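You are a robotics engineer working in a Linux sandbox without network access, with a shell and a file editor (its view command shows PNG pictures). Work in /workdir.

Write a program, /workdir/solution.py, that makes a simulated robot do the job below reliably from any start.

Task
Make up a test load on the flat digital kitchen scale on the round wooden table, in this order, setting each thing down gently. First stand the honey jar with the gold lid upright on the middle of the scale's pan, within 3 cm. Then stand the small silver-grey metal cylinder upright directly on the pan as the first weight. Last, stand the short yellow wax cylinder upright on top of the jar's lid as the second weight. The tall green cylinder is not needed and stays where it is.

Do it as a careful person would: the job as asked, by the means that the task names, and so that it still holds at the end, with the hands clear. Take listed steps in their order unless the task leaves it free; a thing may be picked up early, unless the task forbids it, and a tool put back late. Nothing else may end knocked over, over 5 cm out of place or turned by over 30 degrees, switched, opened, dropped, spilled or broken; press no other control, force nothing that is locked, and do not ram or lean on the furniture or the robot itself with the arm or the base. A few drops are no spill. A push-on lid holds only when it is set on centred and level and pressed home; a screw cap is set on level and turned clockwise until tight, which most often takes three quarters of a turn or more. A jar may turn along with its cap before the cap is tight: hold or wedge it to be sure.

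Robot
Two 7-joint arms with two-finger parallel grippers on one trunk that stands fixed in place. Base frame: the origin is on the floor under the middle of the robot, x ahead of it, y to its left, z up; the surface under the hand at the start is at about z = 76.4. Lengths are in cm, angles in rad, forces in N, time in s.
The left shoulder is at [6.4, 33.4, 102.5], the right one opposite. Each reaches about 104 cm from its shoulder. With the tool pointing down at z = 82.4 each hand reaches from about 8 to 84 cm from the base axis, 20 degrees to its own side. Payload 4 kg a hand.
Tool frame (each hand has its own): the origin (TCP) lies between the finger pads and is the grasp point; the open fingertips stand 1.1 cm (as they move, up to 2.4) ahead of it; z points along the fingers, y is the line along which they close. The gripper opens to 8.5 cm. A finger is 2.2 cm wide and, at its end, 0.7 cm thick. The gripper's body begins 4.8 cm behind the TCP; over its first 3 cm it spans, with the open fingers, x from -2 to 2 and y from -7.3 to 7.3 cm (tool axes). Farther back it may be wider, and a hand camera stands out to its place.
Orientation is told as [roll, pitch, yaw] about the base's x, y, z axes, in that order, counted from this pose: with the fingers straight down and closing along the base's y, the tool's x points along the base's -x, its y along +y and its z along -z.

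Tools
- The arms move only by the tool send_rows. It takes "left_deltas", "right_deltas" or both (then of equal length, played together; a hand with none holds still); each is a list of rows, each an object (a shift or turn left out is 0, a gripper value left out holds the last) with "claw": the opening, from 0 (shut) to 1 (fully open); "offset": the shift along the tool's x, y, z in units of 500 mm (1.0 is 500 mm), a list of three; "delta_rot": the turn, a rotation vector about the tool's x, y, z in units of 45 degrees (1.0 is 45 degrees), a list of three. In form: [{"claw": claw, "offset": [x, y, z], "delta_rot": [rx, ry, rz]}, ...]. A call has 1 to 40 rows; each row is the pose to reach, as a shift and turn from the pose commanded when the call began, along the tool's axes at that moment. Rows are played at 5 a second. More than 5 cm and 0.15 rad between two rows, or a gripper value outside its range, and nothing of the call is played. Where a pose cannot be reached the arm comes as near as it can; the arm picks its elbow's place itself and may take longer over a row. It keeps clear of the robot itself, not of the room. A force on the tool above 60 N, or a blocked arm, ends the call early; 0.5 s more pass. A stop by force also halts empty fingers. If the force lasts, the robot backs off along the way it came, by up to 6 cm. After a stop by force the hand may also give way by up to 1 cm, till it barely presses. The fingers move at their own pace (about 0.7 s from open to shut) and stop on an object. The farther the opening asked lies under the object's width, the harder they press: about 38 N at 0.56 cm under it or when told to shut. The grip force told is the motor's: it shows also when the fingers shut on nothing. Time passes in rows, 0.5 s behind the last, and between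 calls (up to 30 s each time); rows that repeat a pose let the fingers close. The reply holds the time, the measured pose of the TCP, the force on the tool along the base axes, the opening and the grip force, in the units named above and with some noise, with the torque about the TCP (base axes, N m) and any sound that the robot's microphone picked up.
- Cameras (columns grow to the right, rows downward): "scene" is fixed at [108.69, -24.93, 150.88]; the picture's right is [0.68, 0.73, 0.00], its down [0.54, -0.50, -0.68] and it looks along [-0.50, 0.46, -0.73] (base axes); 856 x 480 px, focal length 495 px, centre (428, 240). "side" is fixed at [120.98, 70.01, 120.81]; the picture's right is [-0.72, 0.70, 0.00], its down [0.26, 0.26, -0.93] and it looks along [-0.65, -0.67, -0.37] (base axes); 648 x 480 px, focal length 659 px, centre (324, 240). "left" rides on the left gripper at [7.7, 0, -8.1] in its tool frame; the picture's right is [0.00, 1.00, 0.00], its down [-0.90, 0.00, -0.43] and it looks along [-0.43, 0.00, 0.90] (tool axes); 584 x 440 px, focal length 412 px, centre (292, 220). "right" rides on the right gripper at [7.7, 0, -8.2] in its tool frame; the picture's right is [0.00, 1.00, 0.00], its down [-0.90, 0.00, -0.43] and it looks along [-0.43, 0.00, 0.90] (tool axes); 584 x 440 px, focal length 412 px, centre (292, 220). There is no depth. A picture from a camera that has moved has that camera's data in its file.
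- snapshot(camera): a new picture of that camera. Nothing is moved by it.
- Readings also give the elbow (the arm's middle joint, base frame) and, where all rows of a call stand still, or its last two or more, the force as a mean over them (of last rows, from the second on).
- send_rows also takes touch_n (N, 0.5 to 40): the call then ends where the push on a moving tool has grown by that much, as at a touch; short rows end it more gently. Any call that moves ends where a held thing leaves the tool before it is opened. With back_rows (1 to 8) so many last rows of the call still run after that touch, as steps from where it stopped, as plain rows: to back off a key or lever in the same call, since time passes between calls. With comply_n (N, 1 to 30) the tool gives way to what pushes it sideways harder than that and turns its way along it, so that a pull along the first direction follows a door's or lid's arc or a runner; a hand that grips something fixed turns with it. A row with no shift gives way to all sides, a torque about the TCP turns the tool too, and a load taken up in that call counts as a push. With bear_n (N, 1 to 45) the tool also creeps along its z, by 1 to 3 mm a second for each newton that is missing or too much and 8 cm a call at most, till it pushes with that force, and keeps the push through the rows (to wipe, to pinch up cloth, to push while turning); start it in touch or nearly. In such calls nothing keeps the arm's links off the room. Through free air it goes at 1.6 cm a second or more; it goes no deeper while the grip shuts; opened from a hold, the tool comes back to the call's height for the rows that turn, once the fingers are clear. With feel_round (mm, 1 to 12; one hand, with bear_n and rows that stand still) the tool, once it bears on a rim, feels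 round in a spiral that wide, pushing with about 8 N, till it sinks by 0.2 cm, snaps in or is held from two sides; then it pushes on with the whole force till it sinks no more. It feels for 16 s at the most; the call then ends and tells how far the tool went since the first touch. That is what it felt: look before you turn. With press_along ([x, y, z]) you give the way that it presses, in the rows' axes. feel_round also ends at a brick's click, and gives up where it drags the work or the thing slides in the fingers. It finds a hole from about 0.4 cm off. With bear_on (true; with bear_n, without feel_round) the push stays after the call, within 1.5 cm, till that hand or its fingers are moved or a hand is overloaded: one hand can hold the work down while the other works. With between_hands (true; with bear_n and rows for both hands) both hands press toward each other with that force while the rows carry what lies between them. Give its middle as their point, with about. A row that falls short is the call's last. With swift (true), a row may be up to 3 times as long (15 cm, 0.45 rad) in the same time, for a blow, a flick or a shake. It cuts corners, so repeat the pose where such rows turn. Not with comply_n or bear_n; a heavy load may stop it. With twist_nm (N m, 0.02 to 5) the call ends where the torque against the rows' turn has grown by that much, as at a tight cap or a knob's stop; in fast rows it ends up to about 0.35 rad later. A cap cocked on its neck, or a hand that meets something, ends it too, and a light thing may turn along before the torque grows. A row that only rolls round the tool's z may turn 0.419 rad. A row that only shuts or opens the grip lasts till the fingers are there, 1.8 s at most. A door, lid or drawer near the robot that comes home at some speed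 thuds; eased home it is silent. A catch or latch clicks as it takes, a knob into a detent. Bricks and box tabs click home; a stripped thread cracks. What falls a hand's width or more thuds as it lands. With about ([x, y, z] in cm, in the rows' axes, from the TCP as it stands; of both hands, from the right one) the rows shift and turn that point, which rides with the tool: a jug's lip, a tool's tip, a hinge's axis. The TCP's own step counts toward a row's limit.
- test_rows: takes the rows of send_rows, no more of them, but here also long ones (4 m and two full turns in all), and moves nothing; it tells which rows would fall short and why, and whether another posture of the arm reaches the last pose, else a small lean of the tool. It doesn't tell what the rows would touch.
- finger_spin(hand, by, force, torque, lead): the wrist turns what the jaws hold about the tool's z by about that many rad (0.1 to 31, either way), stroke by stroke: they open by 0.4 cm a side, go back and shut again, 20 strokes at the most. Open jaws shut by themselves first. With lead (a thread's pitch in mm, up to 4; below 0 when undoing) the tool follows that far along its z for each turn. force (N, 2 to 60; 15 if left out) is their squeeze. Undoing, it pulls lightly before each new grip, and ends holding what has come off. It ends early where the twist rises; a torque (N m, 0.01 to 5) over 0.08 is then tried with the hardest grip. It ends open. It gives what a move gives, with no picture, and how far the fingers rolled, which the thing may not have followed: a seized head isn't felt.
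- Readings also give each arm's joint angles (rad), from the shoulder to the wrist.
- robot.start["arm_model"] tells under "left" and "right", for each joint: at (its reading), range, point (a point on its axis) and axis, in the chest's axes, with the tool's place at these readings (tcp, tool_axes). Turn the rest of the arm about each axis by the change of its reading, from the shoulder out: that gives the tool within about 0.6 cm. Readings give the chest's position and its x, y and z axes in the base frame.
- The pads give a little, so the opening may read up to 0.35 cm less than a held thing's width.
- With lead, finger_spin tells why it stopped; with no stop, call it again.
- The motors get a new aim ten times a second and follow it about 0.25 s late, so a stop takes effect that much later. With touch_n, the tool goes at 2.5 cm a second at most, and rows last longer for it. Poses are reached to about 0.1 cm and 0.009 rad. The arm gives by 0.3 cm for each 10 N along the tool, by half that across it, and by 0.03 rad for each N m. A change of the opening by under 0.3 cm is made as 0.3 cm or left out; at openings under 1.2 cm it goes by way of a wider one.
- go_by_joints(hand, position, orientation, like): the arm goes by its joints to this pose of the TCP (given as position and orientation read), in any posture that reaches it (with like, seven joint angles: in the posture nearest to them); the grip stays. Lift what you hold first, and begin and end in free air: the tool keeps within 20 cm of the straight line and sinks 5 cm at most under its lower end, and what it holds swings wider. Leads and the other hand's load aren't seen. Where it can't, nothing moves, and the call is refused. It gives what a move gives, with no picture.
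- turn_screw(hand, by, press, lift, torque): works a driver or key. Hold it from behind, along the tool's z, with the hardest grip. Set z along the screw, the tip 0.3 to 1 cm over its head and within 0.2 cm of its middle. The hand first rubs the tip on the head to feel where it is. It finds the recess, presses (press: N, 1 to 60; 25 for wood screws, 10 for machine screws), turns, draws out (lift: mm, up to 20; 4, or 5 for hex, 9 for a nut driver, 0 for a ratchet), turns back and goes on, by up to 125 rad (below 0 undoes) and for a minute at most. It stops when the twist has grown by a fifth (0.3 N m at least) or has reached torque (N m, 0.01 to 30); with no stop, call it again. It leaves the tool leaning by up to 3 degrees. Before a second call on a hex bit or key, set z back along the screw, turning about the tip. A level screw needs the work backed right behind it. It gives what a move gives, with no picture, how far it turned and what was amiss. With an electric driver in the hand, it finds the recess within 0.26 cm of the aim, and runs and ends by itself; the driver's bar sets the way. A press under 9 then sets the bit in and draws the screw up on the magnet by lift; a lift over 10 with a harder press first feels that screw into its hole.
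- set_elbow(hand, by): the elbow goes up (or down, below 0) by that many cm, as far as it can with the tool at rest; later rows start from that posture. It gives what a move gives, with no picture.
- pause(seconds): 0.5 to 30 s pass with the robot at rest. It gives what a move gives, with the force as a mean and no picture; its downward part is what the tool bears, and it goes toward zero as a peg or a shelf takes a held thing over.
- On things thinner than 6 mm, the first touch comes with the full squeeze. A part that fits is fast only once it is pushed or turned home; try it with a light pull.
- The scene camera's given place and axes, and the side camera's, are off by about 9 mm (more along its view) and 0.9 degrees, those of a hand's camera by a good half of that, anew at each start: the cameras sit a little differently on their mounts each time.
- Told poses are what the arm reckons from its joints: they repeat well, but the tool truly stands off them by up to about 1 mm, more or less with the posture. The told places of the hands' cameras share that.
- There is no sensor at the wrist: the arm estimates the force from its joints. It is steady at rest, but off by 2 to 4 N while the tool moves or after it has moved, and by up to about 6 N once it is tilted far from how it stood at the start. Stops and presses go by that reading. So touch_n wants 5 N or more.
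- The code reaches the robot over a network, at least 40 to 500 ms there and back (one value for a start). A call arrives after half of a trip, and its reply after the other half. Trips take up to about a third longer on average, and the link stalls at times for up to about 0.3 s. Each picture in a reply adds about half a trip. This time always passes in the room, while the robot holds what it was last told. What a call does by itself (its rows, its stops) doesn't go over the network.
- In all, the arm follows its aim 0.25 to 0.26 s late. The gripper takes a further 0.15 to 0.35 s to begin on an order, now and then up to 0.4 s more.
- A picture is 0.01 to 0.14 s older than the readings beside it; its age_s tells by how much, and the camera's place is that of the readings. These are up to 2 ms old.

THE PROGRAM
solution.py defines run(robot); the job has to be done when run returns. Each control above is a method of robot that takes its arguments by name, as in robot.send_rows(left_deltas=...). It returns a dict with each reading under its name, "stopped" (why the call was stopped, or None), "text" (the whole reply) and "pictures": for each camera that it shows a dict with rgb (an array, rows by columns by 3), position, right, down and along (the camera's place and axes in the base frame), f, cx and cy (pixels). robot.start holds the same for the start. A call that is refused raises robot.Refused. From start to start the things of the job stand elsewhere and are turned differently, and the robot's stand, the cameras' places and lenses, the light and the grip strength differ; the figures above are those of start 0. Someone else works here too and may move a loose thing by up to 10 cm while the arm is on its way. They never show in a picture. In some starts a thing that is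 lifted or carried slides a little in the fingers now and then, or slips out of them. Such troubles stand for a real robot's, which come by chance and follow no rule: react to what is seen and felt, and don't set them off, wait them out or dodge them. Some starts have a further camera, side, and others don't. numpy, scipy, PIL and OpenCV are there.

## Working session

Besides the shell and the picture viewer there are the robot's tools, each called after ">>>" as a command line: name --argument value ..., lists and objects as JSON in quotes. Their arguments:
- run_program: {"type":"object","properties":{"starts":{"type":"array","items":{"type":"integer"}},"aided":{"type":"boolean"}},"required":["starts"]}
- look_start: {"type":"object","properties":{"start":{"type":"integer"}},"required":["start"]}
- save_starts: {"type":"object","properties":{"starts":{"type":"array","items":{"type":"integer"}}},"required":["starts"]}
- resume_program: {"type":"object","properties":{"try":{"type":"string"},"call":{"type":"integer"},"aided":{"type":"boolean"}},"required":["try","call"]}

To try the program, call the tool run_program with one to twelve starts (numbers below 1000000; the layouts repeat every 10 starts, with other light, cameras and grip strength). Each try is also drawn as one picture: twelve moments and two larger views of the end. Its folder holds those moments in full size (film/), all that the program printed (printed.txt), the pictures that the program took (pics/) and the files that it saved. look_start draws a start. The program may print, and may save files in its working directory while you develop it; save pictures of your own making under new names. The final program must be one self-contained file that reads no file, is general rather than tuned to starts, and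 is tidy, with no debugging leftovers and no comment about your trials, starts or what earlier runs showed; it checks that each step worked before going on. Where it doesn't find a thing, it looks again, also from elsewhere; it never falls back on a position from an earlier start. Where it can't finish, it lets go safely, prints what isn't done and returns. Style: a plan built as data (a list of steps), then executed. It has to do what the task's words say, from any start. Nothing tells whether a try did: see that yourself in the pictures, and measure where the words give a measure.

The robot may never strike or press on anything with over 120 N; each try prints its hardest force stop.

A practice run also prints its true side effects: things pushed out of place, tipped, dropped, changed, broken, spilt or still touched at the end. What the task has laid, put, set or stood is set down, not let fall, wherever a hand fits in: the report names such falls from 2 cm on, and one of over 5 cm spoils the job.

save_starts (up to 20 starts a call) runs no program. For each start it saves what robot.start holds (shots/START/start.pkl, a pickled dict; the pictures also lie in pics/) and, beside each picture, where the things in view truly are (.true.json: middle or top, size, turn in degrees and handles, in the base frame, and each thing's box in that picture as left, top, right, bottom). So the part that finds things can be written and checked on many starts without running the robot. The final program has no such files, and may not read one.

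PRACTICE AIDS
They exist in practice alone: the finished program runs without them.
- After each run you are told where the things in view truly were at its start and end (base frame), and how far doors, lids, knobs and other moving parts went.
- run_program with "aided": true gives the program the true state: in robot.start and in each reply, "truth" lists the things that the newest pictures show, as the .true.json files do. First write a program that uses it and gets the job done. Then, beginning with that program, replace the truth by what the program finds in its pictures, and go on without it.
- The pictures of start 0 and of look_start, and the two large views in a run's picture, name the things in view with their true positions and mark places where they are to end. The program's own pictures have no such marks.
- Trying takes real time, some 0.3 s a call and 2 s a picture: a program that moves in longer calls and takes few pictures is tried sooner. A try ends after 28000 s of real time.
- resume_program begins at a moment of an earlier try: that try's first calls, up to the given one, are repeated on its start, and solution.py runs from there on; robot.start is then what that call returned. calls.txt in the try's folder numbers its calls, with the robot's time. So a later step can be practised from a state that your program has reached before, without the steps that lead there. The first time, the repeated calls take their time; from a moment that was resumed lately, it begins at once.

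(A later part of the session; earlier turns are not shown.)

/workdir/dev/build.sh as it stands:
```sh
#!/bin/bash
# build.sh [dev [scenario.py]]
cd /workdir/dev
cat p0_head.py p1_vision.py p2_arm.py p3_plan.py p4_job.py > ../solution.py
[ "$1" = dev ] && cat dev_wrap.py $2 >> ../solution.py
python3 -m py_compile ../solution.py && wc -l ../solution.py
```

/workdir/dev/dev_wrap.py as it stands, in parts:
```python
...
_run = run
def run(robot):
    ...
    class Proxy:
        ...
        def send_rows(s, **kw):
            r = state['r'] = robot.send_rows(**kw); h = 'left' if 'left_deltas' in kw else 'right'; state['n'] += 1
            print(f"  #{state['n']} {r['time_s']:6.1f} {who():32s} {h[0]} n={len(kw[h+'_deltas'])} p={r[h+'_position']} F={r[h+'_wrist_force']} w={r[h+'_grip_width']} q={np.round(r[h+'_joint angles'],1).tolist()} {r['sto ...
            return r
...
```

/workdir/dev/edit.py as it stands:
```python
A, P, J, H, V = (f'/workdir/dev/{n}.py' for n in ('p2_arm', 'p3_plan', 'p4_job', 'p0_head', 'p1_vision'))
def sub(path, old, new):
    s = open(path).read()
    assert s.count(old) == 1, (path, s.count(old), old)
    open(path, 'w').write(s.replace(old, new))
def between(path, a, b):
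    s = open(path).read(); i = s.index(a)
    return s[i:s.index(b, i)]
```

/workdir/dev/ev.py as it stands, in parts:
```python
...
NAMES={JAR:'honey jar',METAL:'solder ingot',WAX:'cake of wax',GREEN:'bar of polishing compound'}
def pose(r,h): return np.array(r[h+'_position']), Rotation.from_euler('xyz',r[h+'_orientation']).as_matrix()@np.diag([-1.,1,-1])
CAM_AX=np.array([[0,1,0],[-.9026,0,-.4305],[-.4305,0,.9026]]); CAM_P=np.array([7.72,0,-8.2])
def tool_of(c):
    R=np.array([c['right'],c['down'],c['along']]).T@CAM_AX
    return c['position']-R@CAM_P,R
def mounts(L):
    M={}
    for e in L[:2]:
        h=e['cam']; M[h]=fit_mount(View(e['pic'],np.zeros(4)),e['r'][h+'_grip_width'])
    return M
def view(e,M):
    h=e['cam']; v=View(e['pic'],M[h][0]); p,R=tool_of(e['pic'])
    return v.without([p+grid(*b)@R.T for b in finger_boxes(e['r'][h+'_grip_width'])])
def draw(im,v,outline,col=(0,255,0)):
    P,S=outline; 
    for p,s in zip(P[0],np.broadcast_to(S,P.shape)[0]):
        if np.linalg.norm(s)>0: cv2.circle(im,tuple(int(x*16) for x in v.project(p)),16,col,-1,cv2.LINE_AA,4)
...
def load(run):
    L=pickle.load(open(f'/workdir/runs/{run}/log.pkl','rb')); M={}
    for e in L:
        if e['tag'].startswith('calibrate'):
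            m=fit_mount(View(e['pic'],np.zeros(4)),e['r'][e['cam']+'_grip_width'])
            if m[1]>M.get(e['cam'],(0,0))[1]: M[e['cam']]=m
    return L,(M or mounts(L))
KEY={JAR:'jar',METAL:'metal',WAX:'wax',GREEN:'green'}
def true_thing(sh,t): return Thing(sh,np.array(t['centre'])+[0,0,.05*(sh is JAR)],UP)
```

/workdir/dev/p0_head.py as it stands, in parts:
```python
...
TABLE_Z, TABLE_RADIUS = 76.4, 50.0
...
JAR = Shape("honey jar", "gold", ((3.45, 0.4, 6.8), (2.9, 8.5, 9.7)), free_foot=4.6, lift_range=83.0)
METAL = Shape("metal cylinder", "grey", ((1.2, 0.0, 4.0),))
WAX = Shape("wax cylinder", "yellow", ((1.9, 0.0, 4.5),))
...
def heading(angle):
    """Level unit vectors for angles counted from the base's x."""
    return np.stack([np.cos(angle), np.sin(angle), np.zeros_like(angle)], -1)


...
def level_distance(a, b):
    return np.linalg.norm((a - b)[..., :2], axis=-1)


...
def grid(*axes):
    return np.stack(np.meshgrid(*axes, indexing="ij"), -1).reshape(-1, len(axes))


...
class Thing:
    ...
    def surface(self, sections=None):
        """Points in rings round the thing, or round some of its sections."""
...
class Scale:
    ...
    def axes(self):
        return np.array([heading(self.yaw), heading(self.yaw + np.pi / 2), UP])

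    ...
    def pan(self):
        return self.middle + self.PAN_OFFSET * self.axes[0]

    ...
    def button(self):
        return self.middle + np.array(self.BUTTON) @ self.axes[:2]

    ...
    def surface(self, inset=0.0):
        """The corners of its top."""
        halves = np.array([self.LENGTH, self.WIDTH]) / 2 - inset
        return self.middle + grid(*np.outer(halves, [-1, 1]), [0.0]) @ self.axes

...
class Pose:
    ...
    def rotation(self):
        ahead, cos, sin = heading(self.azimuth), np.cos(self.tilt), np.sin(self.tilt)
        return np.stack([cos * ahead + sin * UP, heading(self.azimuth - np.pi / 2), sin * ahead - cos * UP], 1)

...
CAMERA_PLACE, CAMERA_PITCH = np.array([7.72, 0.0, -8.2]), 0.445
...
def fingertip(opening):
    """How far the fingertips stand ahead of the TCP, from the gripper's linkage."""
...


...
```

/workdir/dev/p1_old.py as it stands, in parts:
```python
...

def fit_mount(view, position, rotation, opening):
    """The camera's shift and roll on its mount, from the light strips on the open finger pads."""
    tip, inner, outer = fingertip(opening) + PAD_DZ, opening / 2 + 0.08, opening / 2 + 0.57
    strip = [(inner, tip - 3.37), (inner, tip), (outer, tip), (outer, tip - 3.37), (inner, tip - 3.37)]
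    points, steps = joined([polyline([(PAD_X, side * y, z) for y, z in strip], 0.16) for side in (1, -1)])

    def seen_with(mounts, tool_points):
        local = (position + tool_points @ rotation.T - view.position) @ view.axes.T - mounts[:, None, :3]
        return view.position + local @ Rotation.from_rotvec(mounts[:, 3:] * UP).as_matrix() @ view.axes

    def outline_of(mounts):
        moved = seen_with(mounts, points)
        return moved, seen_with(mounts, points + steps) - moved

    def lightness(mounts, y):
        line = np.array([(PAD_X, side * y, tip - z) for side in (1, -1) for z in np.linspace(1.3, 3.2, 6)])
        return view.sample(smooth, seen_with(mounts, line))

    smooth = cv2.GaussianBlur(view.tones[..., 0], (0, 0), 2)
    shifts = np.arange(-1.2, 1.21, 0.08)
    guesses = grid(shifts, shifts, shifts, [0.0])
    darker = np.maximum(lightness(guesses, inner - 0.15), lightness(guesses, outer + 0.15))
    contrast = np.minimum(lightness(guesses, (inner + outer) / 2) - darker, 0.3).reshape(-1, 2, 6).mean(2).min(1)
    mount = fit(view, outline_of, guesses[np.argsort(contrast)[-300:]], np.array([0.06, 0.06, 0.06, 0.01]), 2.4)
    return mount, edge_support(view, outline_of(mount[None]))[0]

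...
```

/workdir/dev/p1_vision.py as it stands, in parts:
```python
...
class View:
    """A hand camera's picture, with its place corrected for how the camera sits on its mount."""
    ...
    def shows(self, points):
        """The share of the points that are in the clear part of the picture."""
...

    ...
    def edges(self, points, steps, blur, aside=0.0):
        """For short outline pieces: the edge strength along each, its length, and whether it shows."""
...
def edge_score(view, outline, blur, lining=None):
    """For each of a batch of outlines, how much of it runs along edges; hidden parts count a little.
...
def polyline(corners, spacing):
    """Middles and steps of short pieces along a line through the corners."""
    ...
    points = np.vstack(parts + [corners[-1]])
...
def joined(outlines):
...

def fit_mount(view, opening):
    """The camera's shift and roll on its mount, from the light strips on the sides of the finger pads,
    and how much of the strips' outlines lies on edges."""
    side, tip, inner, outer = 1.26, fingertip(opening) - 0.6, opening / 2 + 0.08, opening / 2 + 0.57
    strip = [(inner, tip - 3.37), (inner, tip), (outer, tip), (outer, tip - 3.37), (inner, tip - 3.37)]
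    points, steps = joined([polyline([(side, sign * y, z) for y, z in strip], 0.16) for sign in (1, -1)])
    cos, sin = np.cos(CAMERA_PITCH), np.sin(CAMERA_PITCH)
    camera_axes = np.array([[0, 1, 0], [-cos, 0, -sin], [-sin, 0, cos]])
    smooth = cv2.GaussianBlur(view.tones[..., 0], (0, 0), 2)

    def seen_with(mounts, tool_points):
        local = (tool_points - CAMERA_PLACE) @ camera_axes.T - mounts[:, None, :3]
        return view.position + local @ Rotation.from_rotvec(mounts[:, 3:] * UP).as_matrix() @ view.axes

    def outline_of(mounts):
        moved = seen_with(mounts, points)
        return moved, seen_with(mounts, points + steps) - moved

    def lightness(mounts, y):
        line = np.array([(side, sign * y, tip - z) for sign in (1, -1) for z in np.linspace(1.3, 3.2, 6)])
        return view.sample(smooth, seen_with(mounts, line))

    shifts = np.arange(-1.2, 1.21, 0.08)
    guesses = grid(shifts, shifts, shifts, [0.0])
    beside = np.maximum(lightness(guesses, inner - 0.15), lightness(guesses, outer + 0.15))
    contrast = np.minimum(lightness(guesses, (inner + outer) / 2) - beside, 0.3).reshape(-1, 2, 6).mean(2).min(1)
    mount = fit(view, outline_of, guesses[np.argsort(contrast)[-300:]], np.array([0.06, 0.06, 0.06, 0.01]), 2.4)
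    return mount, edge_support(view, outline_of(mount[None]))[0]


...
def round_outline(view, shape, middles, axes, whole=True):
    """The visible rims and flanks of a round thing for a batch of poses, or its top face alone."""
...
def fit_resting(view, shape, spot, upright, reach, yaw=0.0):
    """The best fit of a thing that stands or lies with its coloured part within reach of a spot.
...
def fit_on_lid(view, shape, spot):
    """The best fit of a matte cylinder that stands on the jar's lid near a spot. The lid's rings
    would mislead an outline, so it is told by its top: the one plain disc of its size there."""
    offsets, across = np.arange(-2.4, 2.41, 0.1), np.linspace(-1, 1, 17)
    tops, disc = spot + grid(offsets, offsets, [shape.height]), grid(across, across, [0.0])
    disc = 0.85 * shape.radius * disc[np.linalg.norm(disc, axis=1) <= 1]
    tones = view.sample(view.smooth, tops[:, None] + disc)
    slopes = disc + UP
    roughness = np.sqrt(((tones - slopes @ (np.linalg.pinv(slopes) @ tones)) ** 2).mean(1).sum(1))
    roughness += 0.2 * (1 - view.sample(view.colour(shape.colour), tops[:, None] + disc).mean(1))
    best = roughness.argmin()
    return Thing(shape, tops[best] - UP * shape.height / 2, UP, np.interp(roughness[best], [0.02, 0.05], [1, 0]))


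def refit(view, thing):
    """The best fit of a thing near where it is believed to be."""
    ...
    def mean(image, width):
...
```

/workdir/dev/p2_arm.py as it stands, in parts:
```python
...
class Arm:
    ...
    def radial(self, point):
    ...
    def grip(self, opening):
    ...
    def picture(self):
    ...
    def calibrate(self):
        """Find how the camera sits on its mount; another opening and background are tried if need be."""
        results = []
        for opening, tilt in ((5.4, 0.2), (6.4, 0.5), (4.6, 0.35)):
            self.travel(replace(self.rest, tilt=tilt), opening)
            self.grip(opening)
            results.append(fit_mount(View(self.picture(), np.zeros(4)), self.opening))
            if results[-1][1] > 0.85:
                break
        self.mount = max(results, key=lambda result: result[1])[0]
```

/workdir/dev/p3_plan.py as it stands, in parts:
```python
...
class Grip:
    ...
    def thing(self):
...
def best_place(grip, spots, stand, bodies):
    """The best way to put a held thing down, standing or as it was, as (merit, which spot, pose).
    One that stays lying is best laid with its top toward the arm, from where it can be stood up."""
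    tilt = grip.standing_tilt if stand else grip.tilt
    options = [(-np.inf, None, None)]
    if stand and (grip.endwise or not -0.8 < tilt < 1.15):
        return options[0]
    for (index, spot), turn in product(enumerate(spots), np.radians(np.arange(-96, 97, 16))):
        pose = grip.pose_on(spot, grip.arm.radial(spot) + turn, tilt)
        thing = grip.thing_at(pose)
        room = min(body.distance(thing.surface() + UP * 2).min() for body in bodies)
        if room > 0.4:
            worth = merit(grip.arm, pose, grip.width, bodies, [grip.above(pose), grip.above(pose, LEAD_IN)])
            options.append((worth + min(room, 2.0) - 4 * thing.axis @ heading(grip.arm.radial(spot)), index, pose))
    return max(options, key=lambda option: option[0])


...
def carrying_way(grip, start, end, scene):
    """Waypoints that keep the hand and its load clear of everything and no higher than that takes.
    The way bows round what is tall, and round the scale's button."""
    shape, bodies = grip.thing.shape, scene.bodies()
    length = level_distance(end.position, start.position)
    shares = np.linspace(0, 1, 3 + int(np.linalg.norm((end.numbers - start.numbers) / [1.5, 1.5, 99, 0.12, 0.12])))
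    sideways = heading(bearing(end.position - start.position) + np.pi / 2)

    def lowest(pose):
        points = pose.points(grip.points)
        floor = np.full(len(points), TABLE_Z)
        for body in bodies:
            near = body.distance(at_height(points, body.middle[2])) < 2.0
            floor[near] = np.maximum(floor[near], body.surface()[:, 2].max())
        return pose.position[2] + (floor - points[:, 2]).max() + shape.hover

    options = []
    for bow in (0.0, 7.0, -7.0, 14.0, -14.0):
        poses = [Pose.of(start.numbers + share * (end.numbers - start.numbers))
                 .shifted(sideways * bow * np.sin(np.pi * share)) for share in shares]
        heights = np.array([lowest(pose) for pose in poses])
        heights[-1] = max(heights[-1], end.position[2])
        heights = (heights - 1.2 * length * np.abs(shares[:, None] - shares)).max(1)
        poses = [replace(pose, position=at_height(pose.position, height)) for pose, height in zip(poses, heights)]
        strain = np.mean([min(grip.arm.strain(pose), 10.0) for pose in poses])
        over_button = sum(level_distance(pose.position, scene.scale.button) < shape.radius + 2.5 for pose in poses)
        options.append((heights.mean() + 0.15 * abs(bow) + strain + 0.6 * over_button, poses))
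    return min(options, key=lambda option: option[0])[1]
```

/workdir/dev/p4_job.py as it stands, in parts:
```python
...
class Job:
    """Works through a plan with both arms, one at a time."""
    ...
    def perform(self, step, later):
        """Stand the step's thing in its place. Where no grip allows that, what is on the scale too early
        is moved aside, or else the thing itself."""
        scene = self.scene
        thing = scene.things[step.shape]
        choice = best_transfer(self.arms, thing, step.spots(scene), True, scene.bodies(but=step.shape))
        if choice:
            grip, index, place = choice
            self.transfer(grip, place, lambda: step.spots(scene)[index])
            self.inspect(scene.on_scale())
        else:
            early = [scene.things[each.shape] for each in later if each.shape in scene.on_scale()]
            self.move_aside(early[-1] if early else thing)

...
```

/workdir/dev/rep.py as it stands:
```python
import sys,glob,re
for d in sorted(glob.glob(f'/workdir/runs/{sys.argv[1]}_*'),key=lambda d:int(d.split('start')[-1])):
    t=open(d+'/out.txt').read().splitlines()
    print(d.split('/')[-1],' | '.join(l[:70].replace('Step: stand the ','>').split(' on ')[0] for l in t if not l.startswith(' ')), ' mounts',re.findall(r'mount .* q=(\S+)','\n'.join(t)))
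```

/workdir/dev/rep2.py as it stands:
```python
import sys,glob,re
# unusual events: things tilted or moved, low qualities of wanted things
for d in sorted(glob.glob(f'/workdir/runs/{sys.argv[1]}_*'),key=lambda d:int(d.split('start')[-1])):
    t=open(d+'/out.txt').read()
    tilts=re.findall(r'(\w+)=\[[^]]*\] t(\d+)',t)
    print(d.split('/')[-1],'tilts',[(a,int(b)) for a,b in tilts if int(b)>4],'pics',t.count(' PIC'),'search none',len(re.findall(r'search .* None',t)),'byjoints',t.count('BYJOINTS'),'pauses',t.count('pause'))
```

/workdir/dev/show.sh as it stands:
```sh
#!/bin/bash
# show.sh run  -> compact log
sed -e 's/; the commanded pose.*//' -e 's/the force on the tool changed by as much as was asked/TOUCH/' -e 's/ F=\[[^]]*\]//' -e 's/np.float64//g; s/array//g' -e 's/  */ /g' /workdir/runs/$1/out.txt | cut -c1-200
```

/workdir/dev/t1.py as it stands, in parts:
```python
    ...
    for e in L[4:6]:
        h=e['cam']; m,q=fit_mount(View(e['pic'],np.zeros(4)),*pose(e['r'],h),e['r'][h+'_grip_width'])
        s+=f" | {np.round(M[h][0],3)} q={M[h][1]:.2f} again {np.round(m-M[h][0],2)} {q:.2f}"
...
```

View /workdir/v/a.png

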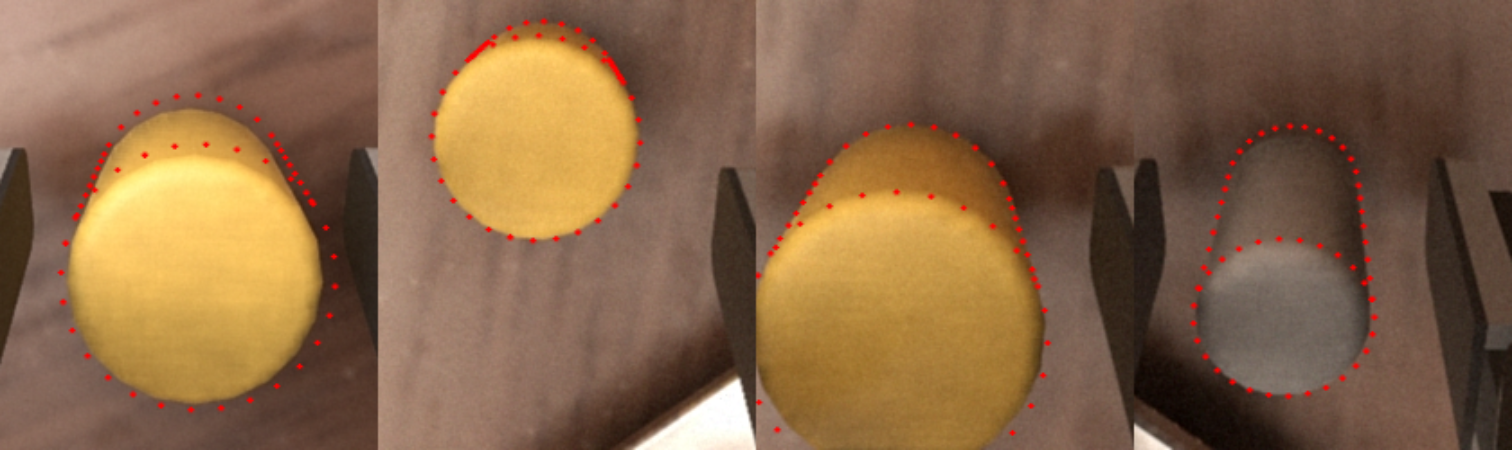

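```bash
cd /workdir/dev; grep -h "mount" ../runs/015_start*/out.txt | tr '\n' ' ' | sed 's/  */ /g; s/mount/\n/g'; echo; cat > t28.py <<'E'
from ev import *
L,M=load('015_start21')
print(M)
ims=[]
for i in (0,1,32):
    e=L[i]; h=e['cam']; op=e['r'][h+'_grip_width']; print(op,e['pic']['f'],fit_mount(View(e['pic'],np.zeros(4)),op))
    v=View(e['pic'],M[h][0]); p,R=tool_of(e['pic'])
    side, tip, inner, outer = 1.26, fingertip(op) - 0.6, op / 2 + 0.08, op / 2 + 0.57
    strip = [(inner, tip - 3.37), (inner, tip), (outer, tip), (outer, tip - 3.37), (inner, tip - 3.37)]
    pts, steps = joined([polyline([(side, sign * y, z) for y, z in strip], 0.16) for sign in (1, -1)])
    im=e['pic']['rgb'].copy(); draw(im,v,((p+pts@R.T)[None],(steps@R.T)[None]),(255,0,0)); ims.append(im[230:400,80:500])
cv2.imwrite('/workdir/v/a.png',cv2.resize(np.vstack(ims),None,fx=2,fy=2)[...,::-1])
E
python3 t28.py
```

```text
 
 [ 0.038 -0.288 -0.95 0.001] q=0.89 
 [ 0.26 -0.141 0.754 -0.01 ] q=0.93 
 [ 0.384 0.022 0.215 -0. ] q=0.93 
 [-0.116 0.146 -1.207 -0.004] q=0.87 
 [-0.002 -0.417 0.283 -0.003] q=0.92 
 [ 0.35 0.387 -0.524 -0.008] q=0.88 
 [-0.182 -0.09 0.287 0.008] q=0.92 
 [-0.23 -0.447 0.78 -0.005] q=0.94 
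 [-0.707 -0.338 -0.325 0.001] q=0.92 
 [-0.085 -0.026 0.432 -0.004] q=0.94 
 [-0.243 -0.1 -0.255 -0.007] q=0.91 
 [-0.285 0.457 -0.099 -0.001] q=0.91 
 [-0.049 -0.136 -0.759 0.003] q=0.93 
 [ 0.162 -0.158 0.319 -0.013] q=0.92 
 [-0.098 -0.111 0.061 -0.007] q=0.91 
 [ 0.022 0.21 0.162 -0.003] q=0.89 
 [-0.409 -0.073 -0.226 -0.012] q=0.91 
 [-0.123 0.248 0.132 -0.002] q=0.93 
 [-0.729 -0.248 -0.331 0.005] q=0.92 
 [ 0.162 0.121 -0.773 -0.016] q=0.92 
 [-0.028 -0.044 0.03 -0.003] q=0.91 
 [ 0.153 0.113 0.227 -0.004] q=0.92 
 [0.044 0.069 0.221 0.003] q=0.92 
 [-0.07 0.133 0.068 -0.003] q=0.92 
{'left': (array([ 3.83608025e-01,  2.17833874e-02,  2.15272761e-01, -2.68108290e-05]), np.float64(0.9257393790390943)), 'right': (array([-0.11557242,  0.14609814, -1.2072963 , -0.00437399]), np.float64(0.872493294322712))}
5.44 412.3 (array([ 3.83608025e-01,  2.17833874e-02,  2.15272761e-01, -2.68108290e-05]), np.float64(0.9257393790390943))
5.44 412.3 (array([-0.11557242,  0.14609814, -1.2072963 , -0.00437399]), np.float64(0.872493294322712))
5.79 412.3 (array([-0.10321861,  0.15786824, -1.14674628, -0.00122885]), np.float64(0.9016941579463416))
```

View /workdir/v/a.png

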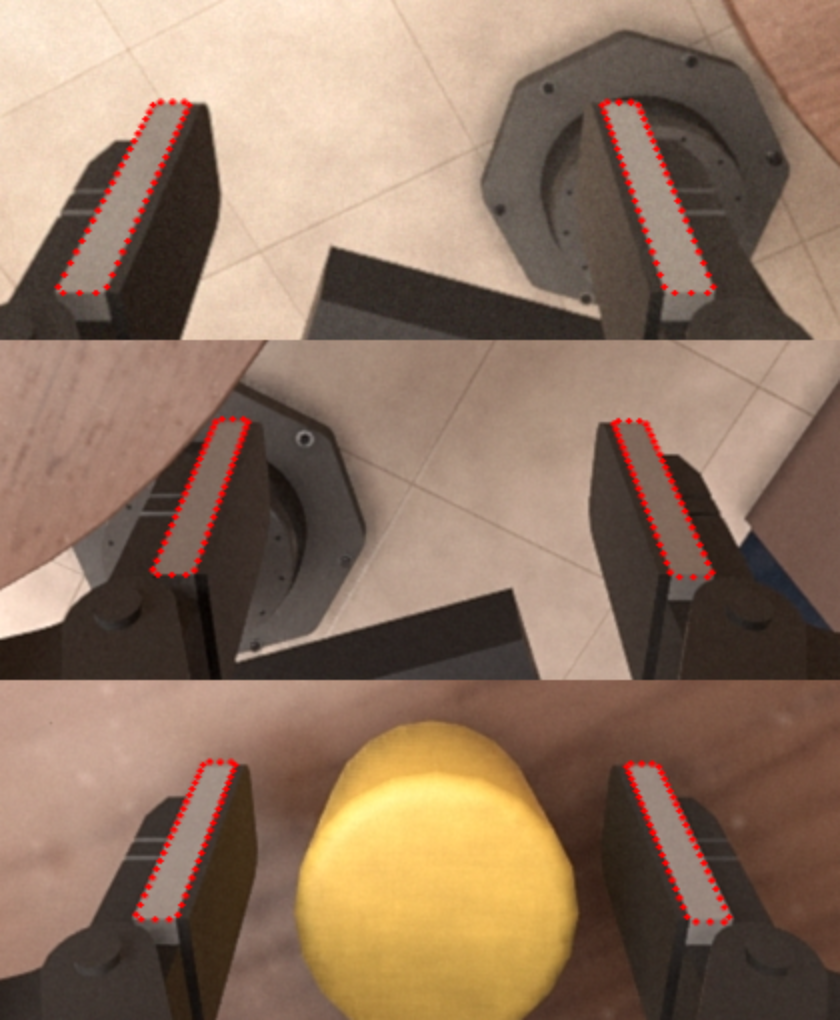

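```bash
cd /workdir/dev; cat > t29.py <<'E'
from ev import *
L,M=load('015_start21')
for i in (1,30,31,32,35,36):
    e=L[i]; h=e['cam']; p,R=pose(e['r'],h); c=e['pic']
    print(i,h,((np.array(c['position'])-p)@R).round(2),c.get('age_s'),c['f'],c['cx'],c['cy'],e['r'][h+'_wrist_force'])
    if i>1:
        v=view(e,M); best=[]
        for dz in np.arange(-1.2,.61,.2):
            t=fit_resting(v,WAX,np.array([65.47,-9.25,TABLE_Z+dz]),True,.6); best.append((edge_score(v,round_outline(v,WAX,t.middle[None],t.axis[None]),1.2)[0].round(2),round(dz,1),t.middle.round(2)))
        print('   ',max(best,key=lambda b:b[0]))
E
python3 t29.py
```

```text
1 right [ 7.43  0.01 -7.78] 0.042 412.3 292.0 220.0 [-0.3, 0.9, 1.8]
30 right [ 7.45 -0.04 -7.84] 0.035 412.3 292.0 220.0 [-2.2, -1.2, 4.2]
    (np.float64(2.88), np.float64(-1.0), array([65.29, -9.29, 77.65]))
31 right [ 7.46 -0.02 -7.79] 0.043 412.3 292.0 220.0 [-0.9, -0.1, 4.1]
    (np.float64(2.68), np.float64(-0.8), array([65.31, -9.34, 77.85]))
32 right [ 7.44 -0.03 -7.78] 0.04 412.3 292.0 220.0 [0.3, -0.5, 5.2]
    (np.float64(2.45), np.float64(-0.8), array([65.29, -9.38, 77.85]))
35 left [ 7.71  0.08 -8.2 ] 0.024 412.3 292.0 220.0 [-1.1, 1.2, 2.6]
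    (np.float64(2.45), np.float64(-0.4), array([65.4 , -9.36, 78.25]))
36 left [ 7.67  0.08 -8.21] 0.047 412.3 292.0 220.0 [-2.1, 0.1, 2.5]
    (np.float64(2.03), np.float64(-0.4), array([65.36, -9.28, 78.25]))
```

```bash
cd /workdir/dev; cat > t30.py <<'E'
from ev import *
for d in sorted(glob.glob('/workdir/runs/015_*'))+sorted(glob.glob('/workdir/runs/014_*')):
    L,M=load(d.split('/')[-1]); s=''
    for h in ('left','right'):
        X=[];A=[]
        for e in L:
            if e['cam']==h:
                p,R=pose(e['r'],h); c=e['pic']; X.append((np.array(c['position'])-p)@R)
                A.append(Rotation.from_matrix(np.array([c['right'],c['down'],c['along']])@R@CAM_AX.T).as_rotvec())
        s+=f" | {np.median(X,0).round(2)} sd{np.std(X,0).max():.2f} {np.degrees(np.median(A,0)).round(1)} f{c['f']:.0f} m{M[h][0][:3].round(2)}"
    print(d[-7:],s)
E
python3 t30.py; python3 - <<'E'
import pickle,numpy as np
s=pickle.load(open('/workdir/shots/1/start.pkl','rb')); print([k for k in s]); print({k:v for k,v in s['pictures']['right'].items() if k!='rgb'})
E
```

```text
start20  | [ 7.64  0.02 -8.24] sd0.05 [-0.1  0.1 -0.1] f412 m[ 0.04 -0.29 -0.95] | [ 7.7  -0.08 -8.24] sd0.05 [-0.1  0.1 -0.1] f412 m[ 0.26 -0.14  0.75]
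start21  | [ 7.7   0.06 -8.2 ] sd0.05 [-0.  0.  0.] f412 m[0.38 0.02 0.22] | [ 7.45 -0.04 -7.81] sd0.03 [-0. -0.  0.] f412 m[-0.12  0.15 -1.21]
start22  | [ 7.64  0.03 -8.21] sd0.03 [-0.1  0.   0.1] f412 m[-0.   -0.42  0.28] | [ 7.73 -0.06 -8.19] sd0.04 [-0.1 -0.1  0. ] f412 m[ 0.35  0.39 -0.52]
start23  | [ 7.76 -0.02 -8.12] sd0.03 [-0. -0. -0.] f412 m[-0.18 -0.09  0.29] | [ 7.73  0.07 -8.21] sd0.03 [-0. -0. -0.] f412 m[-0.23 -0.45  0.78]
start24  | [ 7.62 -0.02 -8.24] sd0.03 [-0.   0.1 -0. ] f412 m[-0.71 -0.34 -0.32] | [ 7.69 -0.11 -8.24] sd0.03 [-0.   0.1 -0. ] f412 m[-0.09 -0.03  0.43]
start25  | [ 7.82  0.06 -8.17] sd0.03 [0.1 0.1 0.1] f412 m[-0.24 -0.1  -0.26] | [ 7.67  0.1  -8.23] sd0.03 [0.  0.1 0.1] f412 m[-0.28  0.46 -0.1 ]
start26  | [ 7.79  0.   -8.18] sd0.04 [-0.  -0.1  0.1] f412 m[-0.05 -0.14 -0.76] | [ 7.69  0.11 -8.23] sd0.04 [ 0.  -0.1  0. ] f412 m[ 0.16 -0.16  0.32]
start27  | [ 7.7  -0.1  -8.21] sd0.04 [-0.1 -0.  -0. ] f412 m[-0.1  -0.11  0.06] | [ 7.79  0.03 -8.19] sd0.04 [-0.1 -0.1 -0. ] f412 m[0.02 0.21 0.16]
start28  | [ 7.66 -0.04 -8.2 ] sd0.03 [ 0.  -0.1  0. ] f412 m[-0.41 -0.07 -0.23] | [ 7.72 -0.07 -8.19] sd0.04 [-0.  -0.1  0. ] f412 m[-0.12  0.25  0.13]
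start29  | [ 7.62 -0.03 -8.22] sd0.04 [-0.  0.  0.] f412 m[-0.73 -0.25 -0.33] | [ 7.74 -0.06 -8.19] sd0.04 [-0.1 -0.   0. ] f412 m[ 0.16  0.12 -0.77]
start30  | [ 7.63  0.05 -8.25] sd0.03 [-0. -0.  0.] f412 m[-0.03 -0.04  0.03] | [ 7.72 -0.11 -8.23] sd0.05 [ 0. -0. -0.] f412 m[0.15 0.11 0.23]
start31  | [ 7.63  0.04 -8.24] sd0.04 [ 0.   0.  -0.1] f412 m[0.04 0.07 0.22] | [ 7.72 -0.11 -8.23] sd0.05 [-0.   0.  -0.1] f412 m[-0.07  0.13  0.07]
_start1  | [ 7.66 -0.   -8.22] sd0.06 [-0. -0.  0.] f412 m[-0.16 -0.39 -0.55] | [ 7.62 -0.06 -8.17] sd0.10 [-0. -0.  0.] f412 m[0.1  0.26 0.64]
_start6  | [ 7.78  0.01 -8.18] sd0.04 [ 0. -0. -0.] f412 m[ 0.34 -0.44  0.39] | [ 7.65  0.05 -8.21] sd0.07 [-0. -0.  0.] f412 m[-0.29 -0.1   0.57]
_start7  | [ 7.75 -0.06 -8.18] sd0.04 [-0.  0.  0.] f412 m[0.26 0.02 0.48] | [ 7.75  0.06 -8.19] sd0.03 [-0.1  0.   0. ] f412 m[-0.21 -0.31  0.23]
_start9  | [ 7.74  0.02 -8.16] sd0.05 [-0. -0.  0.] f412 m[ 0.22 -0.1  -0.31] | [ 7.69  0.07 -8.21] sd0.06 [-0. -0. -0.] f412 m[ 0.24 -0.32 -0.36]
['stopped', 'text', 'time_s', 'left_position', 'left_orientation', 'left_wrist_force', 'left_moment', 'left_grip_width', 'left_gripper_force', 'left_joint angles', 'left_elbow', 'right_position', 'right_orientation', 'right_wrist_force', 'right_moment', 'right_grip_width', 'right_gripper_force', 'right_joint angles', 'right_elbow', 'chest position', 'chest axes', 'pictures', 'arm_model']
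{'position': array([ 33.8 , -19.84, 117.27]), 'right': array([-9.e-04,  1.e+00, -1.e-03]), 'down': array([0.9029, 0.0012, 0.4298]), 'along': array([ 4.298e-01, -5.000e-04, -9.029e-01]), 'f': 412.3, 'cx': 292.0, 'cy': 220.0, 'age_s': 0.052}
```

```bash
cd /workdir/dev; cat > t31.py <<'E'
from ev import *
from multiprocessing import Pool
def work(run):
    L,M=load(run); out=[]
    for i,e in enumerate(L):
        if e['tag']=='look<pick_up' or 'inspect' in e['tag'] or 'find' in e['tag']:
            v=view(e,M)
            for sh in (JAR,METAL,WAX):
                t=e['known'].get(KEY[sh])
                if not t or t.get('tilt') or t['centre'][2]>84: continue
                T=true_thing(sh,t)
                if v.shows(T.surface())<.95: continue
                f=refit(v,T)
                if f.quality>.4 and level_distance(f.middle,T.middle)<1.2: out.append((run,e['cam'],e['tag']=='look<pick_up',level_distance(f.middle,T.middle),f.quality))
    return out,[(run,h,M[h][0].round(2),round(M[h][1],2)) for h in M]
if __name__=='__main__':
    runs=[d.split('/')[-2] for d in sorted(glob.glob('/workdir/runs/01[05]_*/log.pkl'))]
    RR=Pool(2).map(work,runs); R=sum([r[0] for r in RR],[])
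    for near in (True,False):
        e=np.array([r[3:] for r in R if r[2]==near]); print(near,len(e),'err',np.percentile(e[:,0],[50,90,99]).round(2),'q',np.percentile(e[:,1],[1,5,10,50]).round(2))
    print([m for r in RR for m in r[1] if m[0]=='015_start21' or m[3]<.86])
E
python3 t31.py
cat > e2.py <<'E'
from edit import *
sub(V,'def fit_mount(view, opening):','def fit_mount(view, position, rotation, opening):')
sub(V,'''    """The camera's shift and roll on its mount, from the light strips on the sides of the finger pads,
    and how much of the strips' outlines lies on edges."""''','''    """The camera's shift and roll on its mount, from the light strips on the sides of the finger pads
    with the tool at a position and rotation, and how much of the strips' outlines lies on edges."""''')
sub(V,'''    cos, sin = np.cos(CAMERA_PITCH), np.sin(CAMERA_PITCH)
    camera_axes = np.array([[0, 1, 0], [-cos, 0, -sin], [-sin, 0, cos]])
''','')
sub(V,"local = (tool_points - CAMERA_PLACE) @ camera_axes.T - mounts[:, None, :3]","local = (position + tool_points @ rotation.T - view.position) @ view.axes.T - mounts[:, None, :3]")
sub(V,'''    shifts = np.arange(-1.2, 1.21, 0.08)
    guesses = grid(shifts, shifts, shifts, [0.0])
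''','''    shifts = np.arange(-1.4, 1.41, 0.08)
    guesses = grid(shifts, shifts, 1.6 * shifts, [0.0])
''')
sub(A,"fit_mount(View(self.picture(), np.zeros(4)), self.opening)","fit_mount(View(self.picture(), np.zeros(4)), self.position, self.rotation, self.opening)")
s=open('ev.py').read()
s=s.replace("fit_mount(View(e['pic'],np.zeros(4)),e['r'][h+","fit_mount(View(e['pic'],np.zeros(4)),*pose(e['r'],h),e['r'][h+").replace("fit_mount(View(e['pic'],np.zeros(4)),e['r'][e['cam']+","fit_mount(View(e['pic'],np.zeros(4)),*pose(e['r'],e['cam']),e['r'][e['cam']+")
open('ev.py','w').write(s)
E
python3 e2.py; python3 t31.py
```

```text
True 141 err [0.14 0.21 0.36] q [0.74 0.81 0.86 1.  ]
False 181 err [0.22 0.43 0.62] q [0.72 0.79 0.84 1.  ]
[('015_start21', 'left', array([ 0.38,  0.02,  0.22, -0.  ]), np.float64(0.93)), ('015_start21', 'right', array([-0.12,  0.15, -1.21, -0.  ]), np.float64(0.87))]multiprocessing.pool.RemoteTraceback: 
"""
Traceback (most recent call last):
  File "/workdir/dev/t31.py", line 4, in work
    L,M=load(run); out=[]
        ~~~~^^^^^
  File "/workdir/dev/ev.py", line 29, in load
    m=fit_mount(View(e['pic'],np.zeros(4)),*pose(e['r'],e['cam']),e['r'][e['cam']+'_grip_width'])
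  File "<string>", line 422, in fit_mount
  File "<string>", line 418, in lightness
  File "<string>", line 316, in sample
  File "<string>", line 335, in _at
cv2.error: OpenCV(4.12.0) /io/opencv/modules/imgproc/src/imgwarp.cpp:1713: error: (-215:Assertion failed) dst.cols < SHRT_MAX && dst.rows < SHRT_MAX && src.cols < SHRT_MAX && src.rows < SHRT_MAX in function 'remap'

"""

The above exception was the direct cause of the following exception:

Traceback (most recent call last):
  File "/workdir/dev/t31.py", line 18, in <module>
    RR=Pool(2).map(work,runs); R=sum([r[0] for r in RR],[])
cv2.error: OpenCV(4.12.0) /io/opencv/modules/imgproc/src/imgwarp.cpp:1713: error: (-215:Assertion failed) dst.cols < SHRT_MAX && dst.rows < SHRT_MAX && src.cols < SHRT_MAX && src.rows < SHRT_MAX in function 'remap'
```

```bash
cd /workdir/dev; sed -i 's/shifts = np.arange(-1.4, 1.41, 0.08)/shifts = np.arange(-1.2, 1.21, 0.08)/' p1_vision.py; python3 t31.py
```

```text
True 141 err [0.1  0.2  0.28] q [0.78 0.82 0.86 1.  ]
False 182 err [0.23 0.41 0.65] q [0.75 0.81 0.85 1.  ]
[('015_start21', 'left', array([ 0.36, -0.04,  0.18,  0.  ]), np.float64(0.93)), ('015_start21', 'right', array([-0.11,  0.07, -1.71, -0.  ]), np.float64(0.87))]
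```

```bash
cd /workdir/dev; cat > e3.py <<'E'
from edit import *
sub(P,'''            options.append((worth + min(room, 2.0) - 4 * thing.axis @ heading(grip.arm.radial(spot)), index, pose))
''','''            worth += min(room, 2.0) - 0.05 * level_distance(spot, grip.thing.middle)
            options.append((worth - 4 * thing.axis @ heading(grip.arm.radial(spot)), index, pose))
''')
sub(P,'''    The way bows round what is tall, and round the scale's button."""''','''    The way bows round what is tall, and away from where a slip would do harm: the button and the table's edge."""''')
sub(P,'''        over_button = sum(level_distance(pose.position, scene.scale.button) < shape.radius + 2.5 for pose in poses)
        options.append((heights.mean() + 0.15 * abs(bow) + strain + 0.6 * over_button, poses))
''','''        risky = sum(level_distance(pose.position, scene.scale.button) < shape.radius + 2.5
                    or level_distance(pose.position, scene.table) > TABLE_RADIUS - 10 for pose in poses)
        options.append((heights.mean() + 0.15 * abs(bow) + strain + 0.6 * risky, poses))
''')
sub(J,'''        thing = scene.things[step.shape]
        choice =''','''        thing = scene.things[step.shape]
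        self.set_by_hand -= {each.shape for each in later}
        choice =''')
E
python3 e3.py; cat > s_redo.py <<'E'

def scenario(robot):
    job = Job(robot)
    globals()['Job'] = lambda robot: job
    _run(robot)
    k = int(abs(job.scene.scale.pan[0]) + 0.5) % 3
    for shape in (WAX, (METAL, JAR, JAR)[k]):
        print('SCENARIO redo', shape.name)
        job.set_by_hand.discard(shape)
        _run(robot)
E
./build.sh dev s_redo.py
```

```text
1401 ../solution.py
```

>>> run_program --starts '[33,34,37,39]' --aided true

```text
start 33: the program ran to its end; ended at 684 s after 303 calls; force stops 0; side effects: none; picture: runs/016_start33/film.png
truly, at the start (base frame, cm): honey jar middle [94.1, 27.4, 81.2], turned -109.0 degrees; kitchen scale pan top [74.6, 0.0, 78.2], turned -90.0 degrees; solder ingot middle [72.4, -38.9, 78.4], turned 157.0 degrees; cake of wax middle [66.2, -27.5, 78.6], turned 106.0 degrees; lid middle [94.1, 27.4, 85.6], turned -109.0 degrees; kitchen scale tare button middle [64.2, -5.5, 78.3], slid to -0.0 (shut 0.0, open 0.2); kitchen scale middle [72.8, 0.0, 77.3], turned -90.0 degrees
truly, at the end (base frame, cm): honey jar middle [74.4, -0.3, 83.0], turned -99.0 degrees; kitchen scale pan top [74.6, 0.0, 78.2], turned -90.0 degrees; solder ingot middle [70.0, 4.4, 80.2], turned 127.0 degrees; cake of wax middle [74.2, -0.4, 90.4], turned 59.0 degrees; lid middle [74.4, -0.3, 87.4], turned -99.0 degrees
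truly, parts that move: kitchen scale tare button slides from 0 (shut) to 2 (open) mm: -0 at the start, -0 to -0 on the way, -0 at the end

start 34: the program ran to its end; ended at 365 s after 177 calls; force stops 0; side effects: none; picture: runs/016_start34/film.png
truly, at the start (base frame, cm): honey jar middle [41.7, -10.3, 81.2], turned -136.0 degrees; kitchen scale pan top [61.8, -17.6, 78.2], turned -90.0 degrees; solder ingot middle [74.8, -26.8, 78.4], turned -19.0 degrees; cake of wax middle [82.9, -20.4, 78.6], turned -154.0 degrees; lid middle [41.7, -10.3, 85.6], turned -136.0 degrees; kitchen scale tare button middle [51.4, -23.1, 78.3], slid to -0.0 (shut 0.0, open 0.2); kitchen scale middle [60.0, -17.6, 77.3], turned -90.0 degrees
truly, at the end (base frame, cm): honey jar middle [61.9, -17.5, 83.0], turned -146.0 degrees; kitchen scale pan top [61.8, -17.6, 78.2], turned -90.0 degrees; solder ingot middle [57.2, -13.1, 80.2], turned -61.0 degrees; cake of wax middle [61.9, -17.4, 90.4], turned -167.0 degrees; lid middle [61.9, -17.5, 87.4], turned -146.0 degrees; kitchen scale tare button middle [51.4, -23.1, 78.3], slid to -0.0 (shut 0.0, open 0.2)
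truly, parts that move: kitchen scale tare button slides from 0 (shut) to 2 (open) mm: -0 at the start, -0 to -0 on the way, -0 at the end

start 37: the program ran to its end; ended at 365 s after 161 calls; force stops 0; side effects: none; picture: runs/016_start37/film.png
truly, at the start (base frame, cm): honey jar middle [57.7, 17.1, 81.2], turned 6.0 degrees; kitchen scale pan top [53.0, -5.0, 78.2], turned -90.0 degrees; solder ingot middle [45.9, -19.5, 78.4], turned 105.0 degrees; cake of wax middle [78.3, -18.3, 78.6], turned -1.0 degrees; lid middle [57.7, 17.1, 85.6], turned 6.0 degrees; kitchen scale tare button middle [42.6, -10.5, 78.3], slid to -0.0 (shut 0.0, open 0.2); kitchen scale middle [51.2, -5.0, 77.3], turned -90.0 degrees; bar of polishing compound middle [69.2, 8.0, 80.4], turned -90.0 degrees
truly, at the end (base frame, cm): honey jar middle [52.9, -4.8, 83.0], turned -16.0 degrees; kitchen scale pan top [53.0, -5.0, 78.2], turned -90.0 degrees; solder ingot middle [48.2, -9.0, 80.2], turned 80.0 degrees; cake of wax middle [53.1, -4.6, 90.4], turned 19.0 degrees; lid middle [52.9, -4.8, 87.4], turned -16.0 degrees
truly, parts that move: kitchen scale tare button slides from 0 (shut) to 2 (open) mm: -0 at the start, -0 to -0 on the way, -0 at the end

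start 39: the program ran to its end; ended at 468 s after 252 calls; force stops 0; side effects: none; picture: runs/016_start39/film.png
truly, at the start (base frame, cm): honey jar middle [53.6, 5.7, 81.2], turned 92.0 degrees; kitchen scale pan top [72.0, 0.0, 78.2], turned -90.0 degrees; solder ingot middle [42.9, -12.7, 78.4], turned -42.0 degrees; cake of wax middle [57.0, -16.7, 78.6], turned 60.0 degrees; lid middle [53.6, 5.7, 85.6], turned 92.0 degrees; kitchen scale tare button middle [61.6, -5.5, 78.3], slid to -0.0 (shut 0.0, open 0.2); kitchen scale middle [70.2, 0.0, 77.3], turned -90.0 degrees
truly, at the end (base frame, cm): honey jar middle [72.0, -0.3, 83.0], turned 99.0 degrees; kitchen scale pan top [72.0, 0.0, 78.2], turned -90.0 degrees; solder ingot middle [67.5, 4.5, 80.2], turned -28.0 degrees; cake of wax middle [72.2, -0.3, 90.4], turned 95.0 degrees; lid middle [72.0, -0.3, 87.4], turned 99.0 degrees
truly, parts that move: kitchen scale tare button slides from 0 (shut) to 2 (open) mm: -0 at the start, -0 to -0 on the way, -0 at the end
```

```bash
cd /workdir; python3 dev/rep.py 016 | sed 's/honey jar/jar/g; s/ cylinder//g; s/stopped: stopped in//g' | cut -c1-900; python3 dev/rep2.py 016;  dev/show.sh 016_start33 | grep -E "PIC.*=|^Trouble|^Step|SCEN" | sed 's/look<//g; s/Step: stand the//'| cut -c1-110 | tail -n +12
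```

```text
016_start33 >jar | >metal | Trouble: the metal is not where it was | >metal | >wax | SCENARIO redo wax | >wax | Trouble: the wax is not where it was | >wax | Trouble: the wax is not where it was | >wax | Trouble: the wax is not where it was | >wax | Trouble: the wax is not where it was | >wax | Trouble: the wax is not where it was | >wax | Trouble: the wax is not where it was | >wax | Trouble: the wax is not where it was | >wax | Trouble: the wax is not where it was | >wax | Trouble: the wax is not where it was | >wax | Trouble: the wax is not where it was | >wax | Trouble: the wax is not where it was | >wax | Trouble: the wax is not where it was | >wax | Trouble: the wax is not where it was | >wax | SCENARIO redo metal | >metal | Trouble: the wax is not where it was | >metal | >wax | Trouble: the wax is not where it was | >wax  mounts ['0.93', '0.91']
016_start34 >jar | >metal | >wax | SCENARIO redo wax | >wax | SCENARIO redo jar | >jar | >metal | >wax | Trouble: the wax is not where it was | >wax  mounts ['0.92', '0.89']
016_start37 >jar | >metal | Trouble: the metal is not where it was | >metal | >wax | SCENARIO redo wax | >wax | SCENARIO redo jar | >jar | Trouble: the jar is not where it was | Not found: the jar | Not done: stand the jar | Not done: stand the metal | Not done: stand the wax  mounts ['0.91', '0.90']
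016_start39 >jar | Trouble: the left arm  row 12 (left hand): the held | >jar | >metal | Trouble: the metal is not where it was | >metal | >wax | SCENARIO redo wax | >wax | Trouble: the wax is not where it was | >wax | Trouble: the wax is not where it was | >wax | Trouble: the wax is not where it was | >wax | Trouble: the wax is not where it was | >wax | Trouble: the wax is not where it was | >wax | Trouble: the wax is not where it was | >wax | SCENARIO redo metal | >metal | >wax | Trouble: the wax is not where it was | >wax | Trouble: the wax is not where it was | >wax | Trouble: the wax is not where it was | >wax  mounts ['0.92', '0.94']
016_start33 tilts [('wax', 7), ('wax', 8)] pics 105 search none 6 byjoints 0 pauses 0
016_start34 tilts [] pics 58 search none 10 byjoints 1 pauses 0
016_start37 tilts [] pics 58 search none 23 byjoints 0 pauses 0
016_start39 tilts [('wax', 11), ('wax', 11)] pics 86 search none 7 byjoints 0 pauses 1
 #58 PIC19 look_past_load right metal=[69.9, -4.6, 83.5] t0
 #64 PIC20 look_at<inspect right metal=[70.0, -4.6, 80.2] t0
 wax cylinder on the jar's lid
 #75 PIC24 look_past_load right wax=[70.0, -2.7, 93.8] t1
 #77 PIC25 look_past_load right wax=[74.4, -0.4, 93.8] t0
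 #82 PIC26 look_at<inspect right wax=[74.5, -0.3, 90.4] t0
SCENARIO redo wax cylinder
 wax cylinder on the jar's lid
Trouble: the wax cylinder is not where it was
 wax cylinder on the jar's lid
Trouble: the wax cylinder is not where it was
 wax cylinder on the jar's lid
Trouble: the wax cylinder is not where it was
 wax cylinder on the jar's lid
Trouble: the wax cylinder is not where it was
 wax cylinder on the jar's lid
Trouble: the wax cylinder is not where it was
 wax cylinder on the jar's lid
Trouble: the wax cylinder is not where it was
 wax cylinder on the jar's lid
Trouble: the wax cylinder is not where it was
 wax cylinder on the jar's lid
Trouble: the wax cylinder is not where it was
 wax cylinder on the jar's lid
Trouble: the wax cylinder is not where it was
 wax cylinder on the jar's lid
Trouble: the wax cylinder is not where it was
 wax cylinder on the jar's lid
Trouble: the wax cylinder is not where it was
 wax cylinder on the jar's lid
Trouble: the wax cylinder is not where it was
 wax cylinder on the jar's lid
Trouble: the wax cylinder is not where it was
 wax cylinder on the jar's lid
 #233 PIC82 look_past_load left wax=[70.3, 3.2, 93.7] t7
 #235 PIC83 look_past_load left wax=[74.3, -0.3, 93.6] t8
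 #242 PIC84 look_at<inspect left wax=[74.6, -0.5, 90.4] t0
SCENARIO redo metal cylinder
 metal cylinder on the pan
Trouble: the wax cylinder is not where it was
 metal cylinder on the pan
 #264 PIC92 look_past_load left metal=[66.3, 7.6, 83.3] t0
 #266 PIC93 look_past_load left metal=[70.0, 4.4, 83.3] t0
 #272 PIC94 look_at<inspect left metal=[70.0, 4.4, 80.2] t0
 wax cylinder on the jar's lid
Trouble: the wax cylinder is not where it was
 wax cylinder on the jar's lid
 #295 PIC102 look_past_load left wax=[69.8, 1.9, 94.0] t1
 #297 PIC103 look_past_load left wax=[74.3, -0.4, 94.0] t2
 #302 PIC104 look_at<inspect left wax=[74.2, -0.4, 90.4] t0
```

```bash
cd /workdir; dev/show.sh 016_start33 | awk '/SCENARIO redo wax/{f=1} f' | grep -E "PIC|refit|search|^Trou" | head -16 | cut -c1-110; dev/show.sh 016_start37 | awk '/SCENARIO redo honey/{f=1} f' | grep -E "plan|PIC|refit|search|^Trou" | head -14 | cut -c1-120; dev/show.sh 016_start33 | awk '/SCENARIO redo metal/{f=1} f' | grep -E "PIC|refit|search|^Trou" | head -8 | cut -c1-110;  python3 dev/sheet.py runs/016_start33 "[27,28,29,30,31,32]" 3 500
```

```text
 #86 PIC27 look<pick_up right 
 refit honey jar [74.42 -0.38 83.05] ax=[0. 0. 1.] q=0.89
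 refit metal cylinder [70.08 -4.54 80.2 ] ax=[0. 0. 1.] q=0.84
 refit wax cylinder [74.47 -0.25 90.15] ax=[0. 0. 1.] q=1.00
 #88 PIC28 look<pick_up right 
 refit honey jar [74.39 -0.37 83.05] ax=[0. 0. 1.] q=1.00
 refit wax cylinder [74.47 -0.35 90.15] ax=[0. 0. 1.] q=1.00
 #90 PIC29 look<pick_up right 
 refit honey jar [74.34 -0.38 83.05] ax=[0. 0. 1.] q=0.95
 refit wax cylinder [74.87 0.05 90.15] ax=[0. 0. 1.] q=0.00
Trouble: the wax cylinder is not where it was
 #93 PIC30 look<look_at<find right 
 search wax cylinder (([74.54, -0.38, 90.15]), ([0., 0., 1.]), (1.0))
 #97 PIC31 look<pick_up left 
 refit green cylinder [90.81 12.89 80.4 ] ax=[0. 0. 1.] q=1.00
 refit honey jar [74.28 -0.45 83.05] ax=[0. 0. 1.] q=0.89
 plan 0.7s ('right', ([53.02, -4.57, 84.84, 1.6 , 0.87]), 0, ([53.1 , -4.75, 84.84, 1.66, 0.87]))
 #111 PIC35 look<pick_up right 
 refit green cylinder [69.25 8.17 80.4 ] ax=[0. 0. 1.] q=1.00
 refit honey jar [52.9 -4.43 83.05] ax=[0. 0. 1.] q=0.97
 refit metal cylinder [48.1 -8.85 80.2 ] ax=[0. 0. 1.] q=1.00
 refit wax cylinder [53.19 -4.1 90.15] ax=[0. 0. 1.] q=1.00
 #113 PIC36 look<pick_up right 
 refit honey jar [52.93 -4.5 83.05] ax=[0. 0. 1.] q=1.00
 refit metal cylinder [48.06 -8.88 80.2 ] ax=[0. 0. 1.] q=1.00
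 refit wax cylinder [53.19 -4.2 90.15] ax=[0. 0. 1.] q=1.00
 #115 PIC37 look<pick_up right 
 refit honey jar [52.94 -4.19 83.05] ax=[0. 0. 1.] q=0.42
 refit wax cylinder [53.19 -4.1 90.15] ax=[0. 0. 1.] q=0.78
Trouble: the honey jar is not where it was
 #246 PIC85 look<pick_up<move_aside left 
 refit green cylinder [90.75 12.91 80.4 ] ax=[0. 0. 1.] q=1.00
 refit honey jar [74.26 -0.45 83.05] ax=[0. 0. 1.] q=0.95
 refit metal cylinder [69.86 -4.51 80.2 ] ax=[0. 0. 1.] q=0.86
 refit wax cylinder [74.38 -0.65 90.15] ax=[0. 0. 1.] q=1.00
 #248 PIC86 look<pick_up<move_aside left 
 refit honey jar [74.41 -0.4 83.05] ax=[0. 0. 1.] q=1.00
 refit metal cylinder [69.86 -4.62 80.2 ] ax=[0. 0. 1.] q=1.00
```

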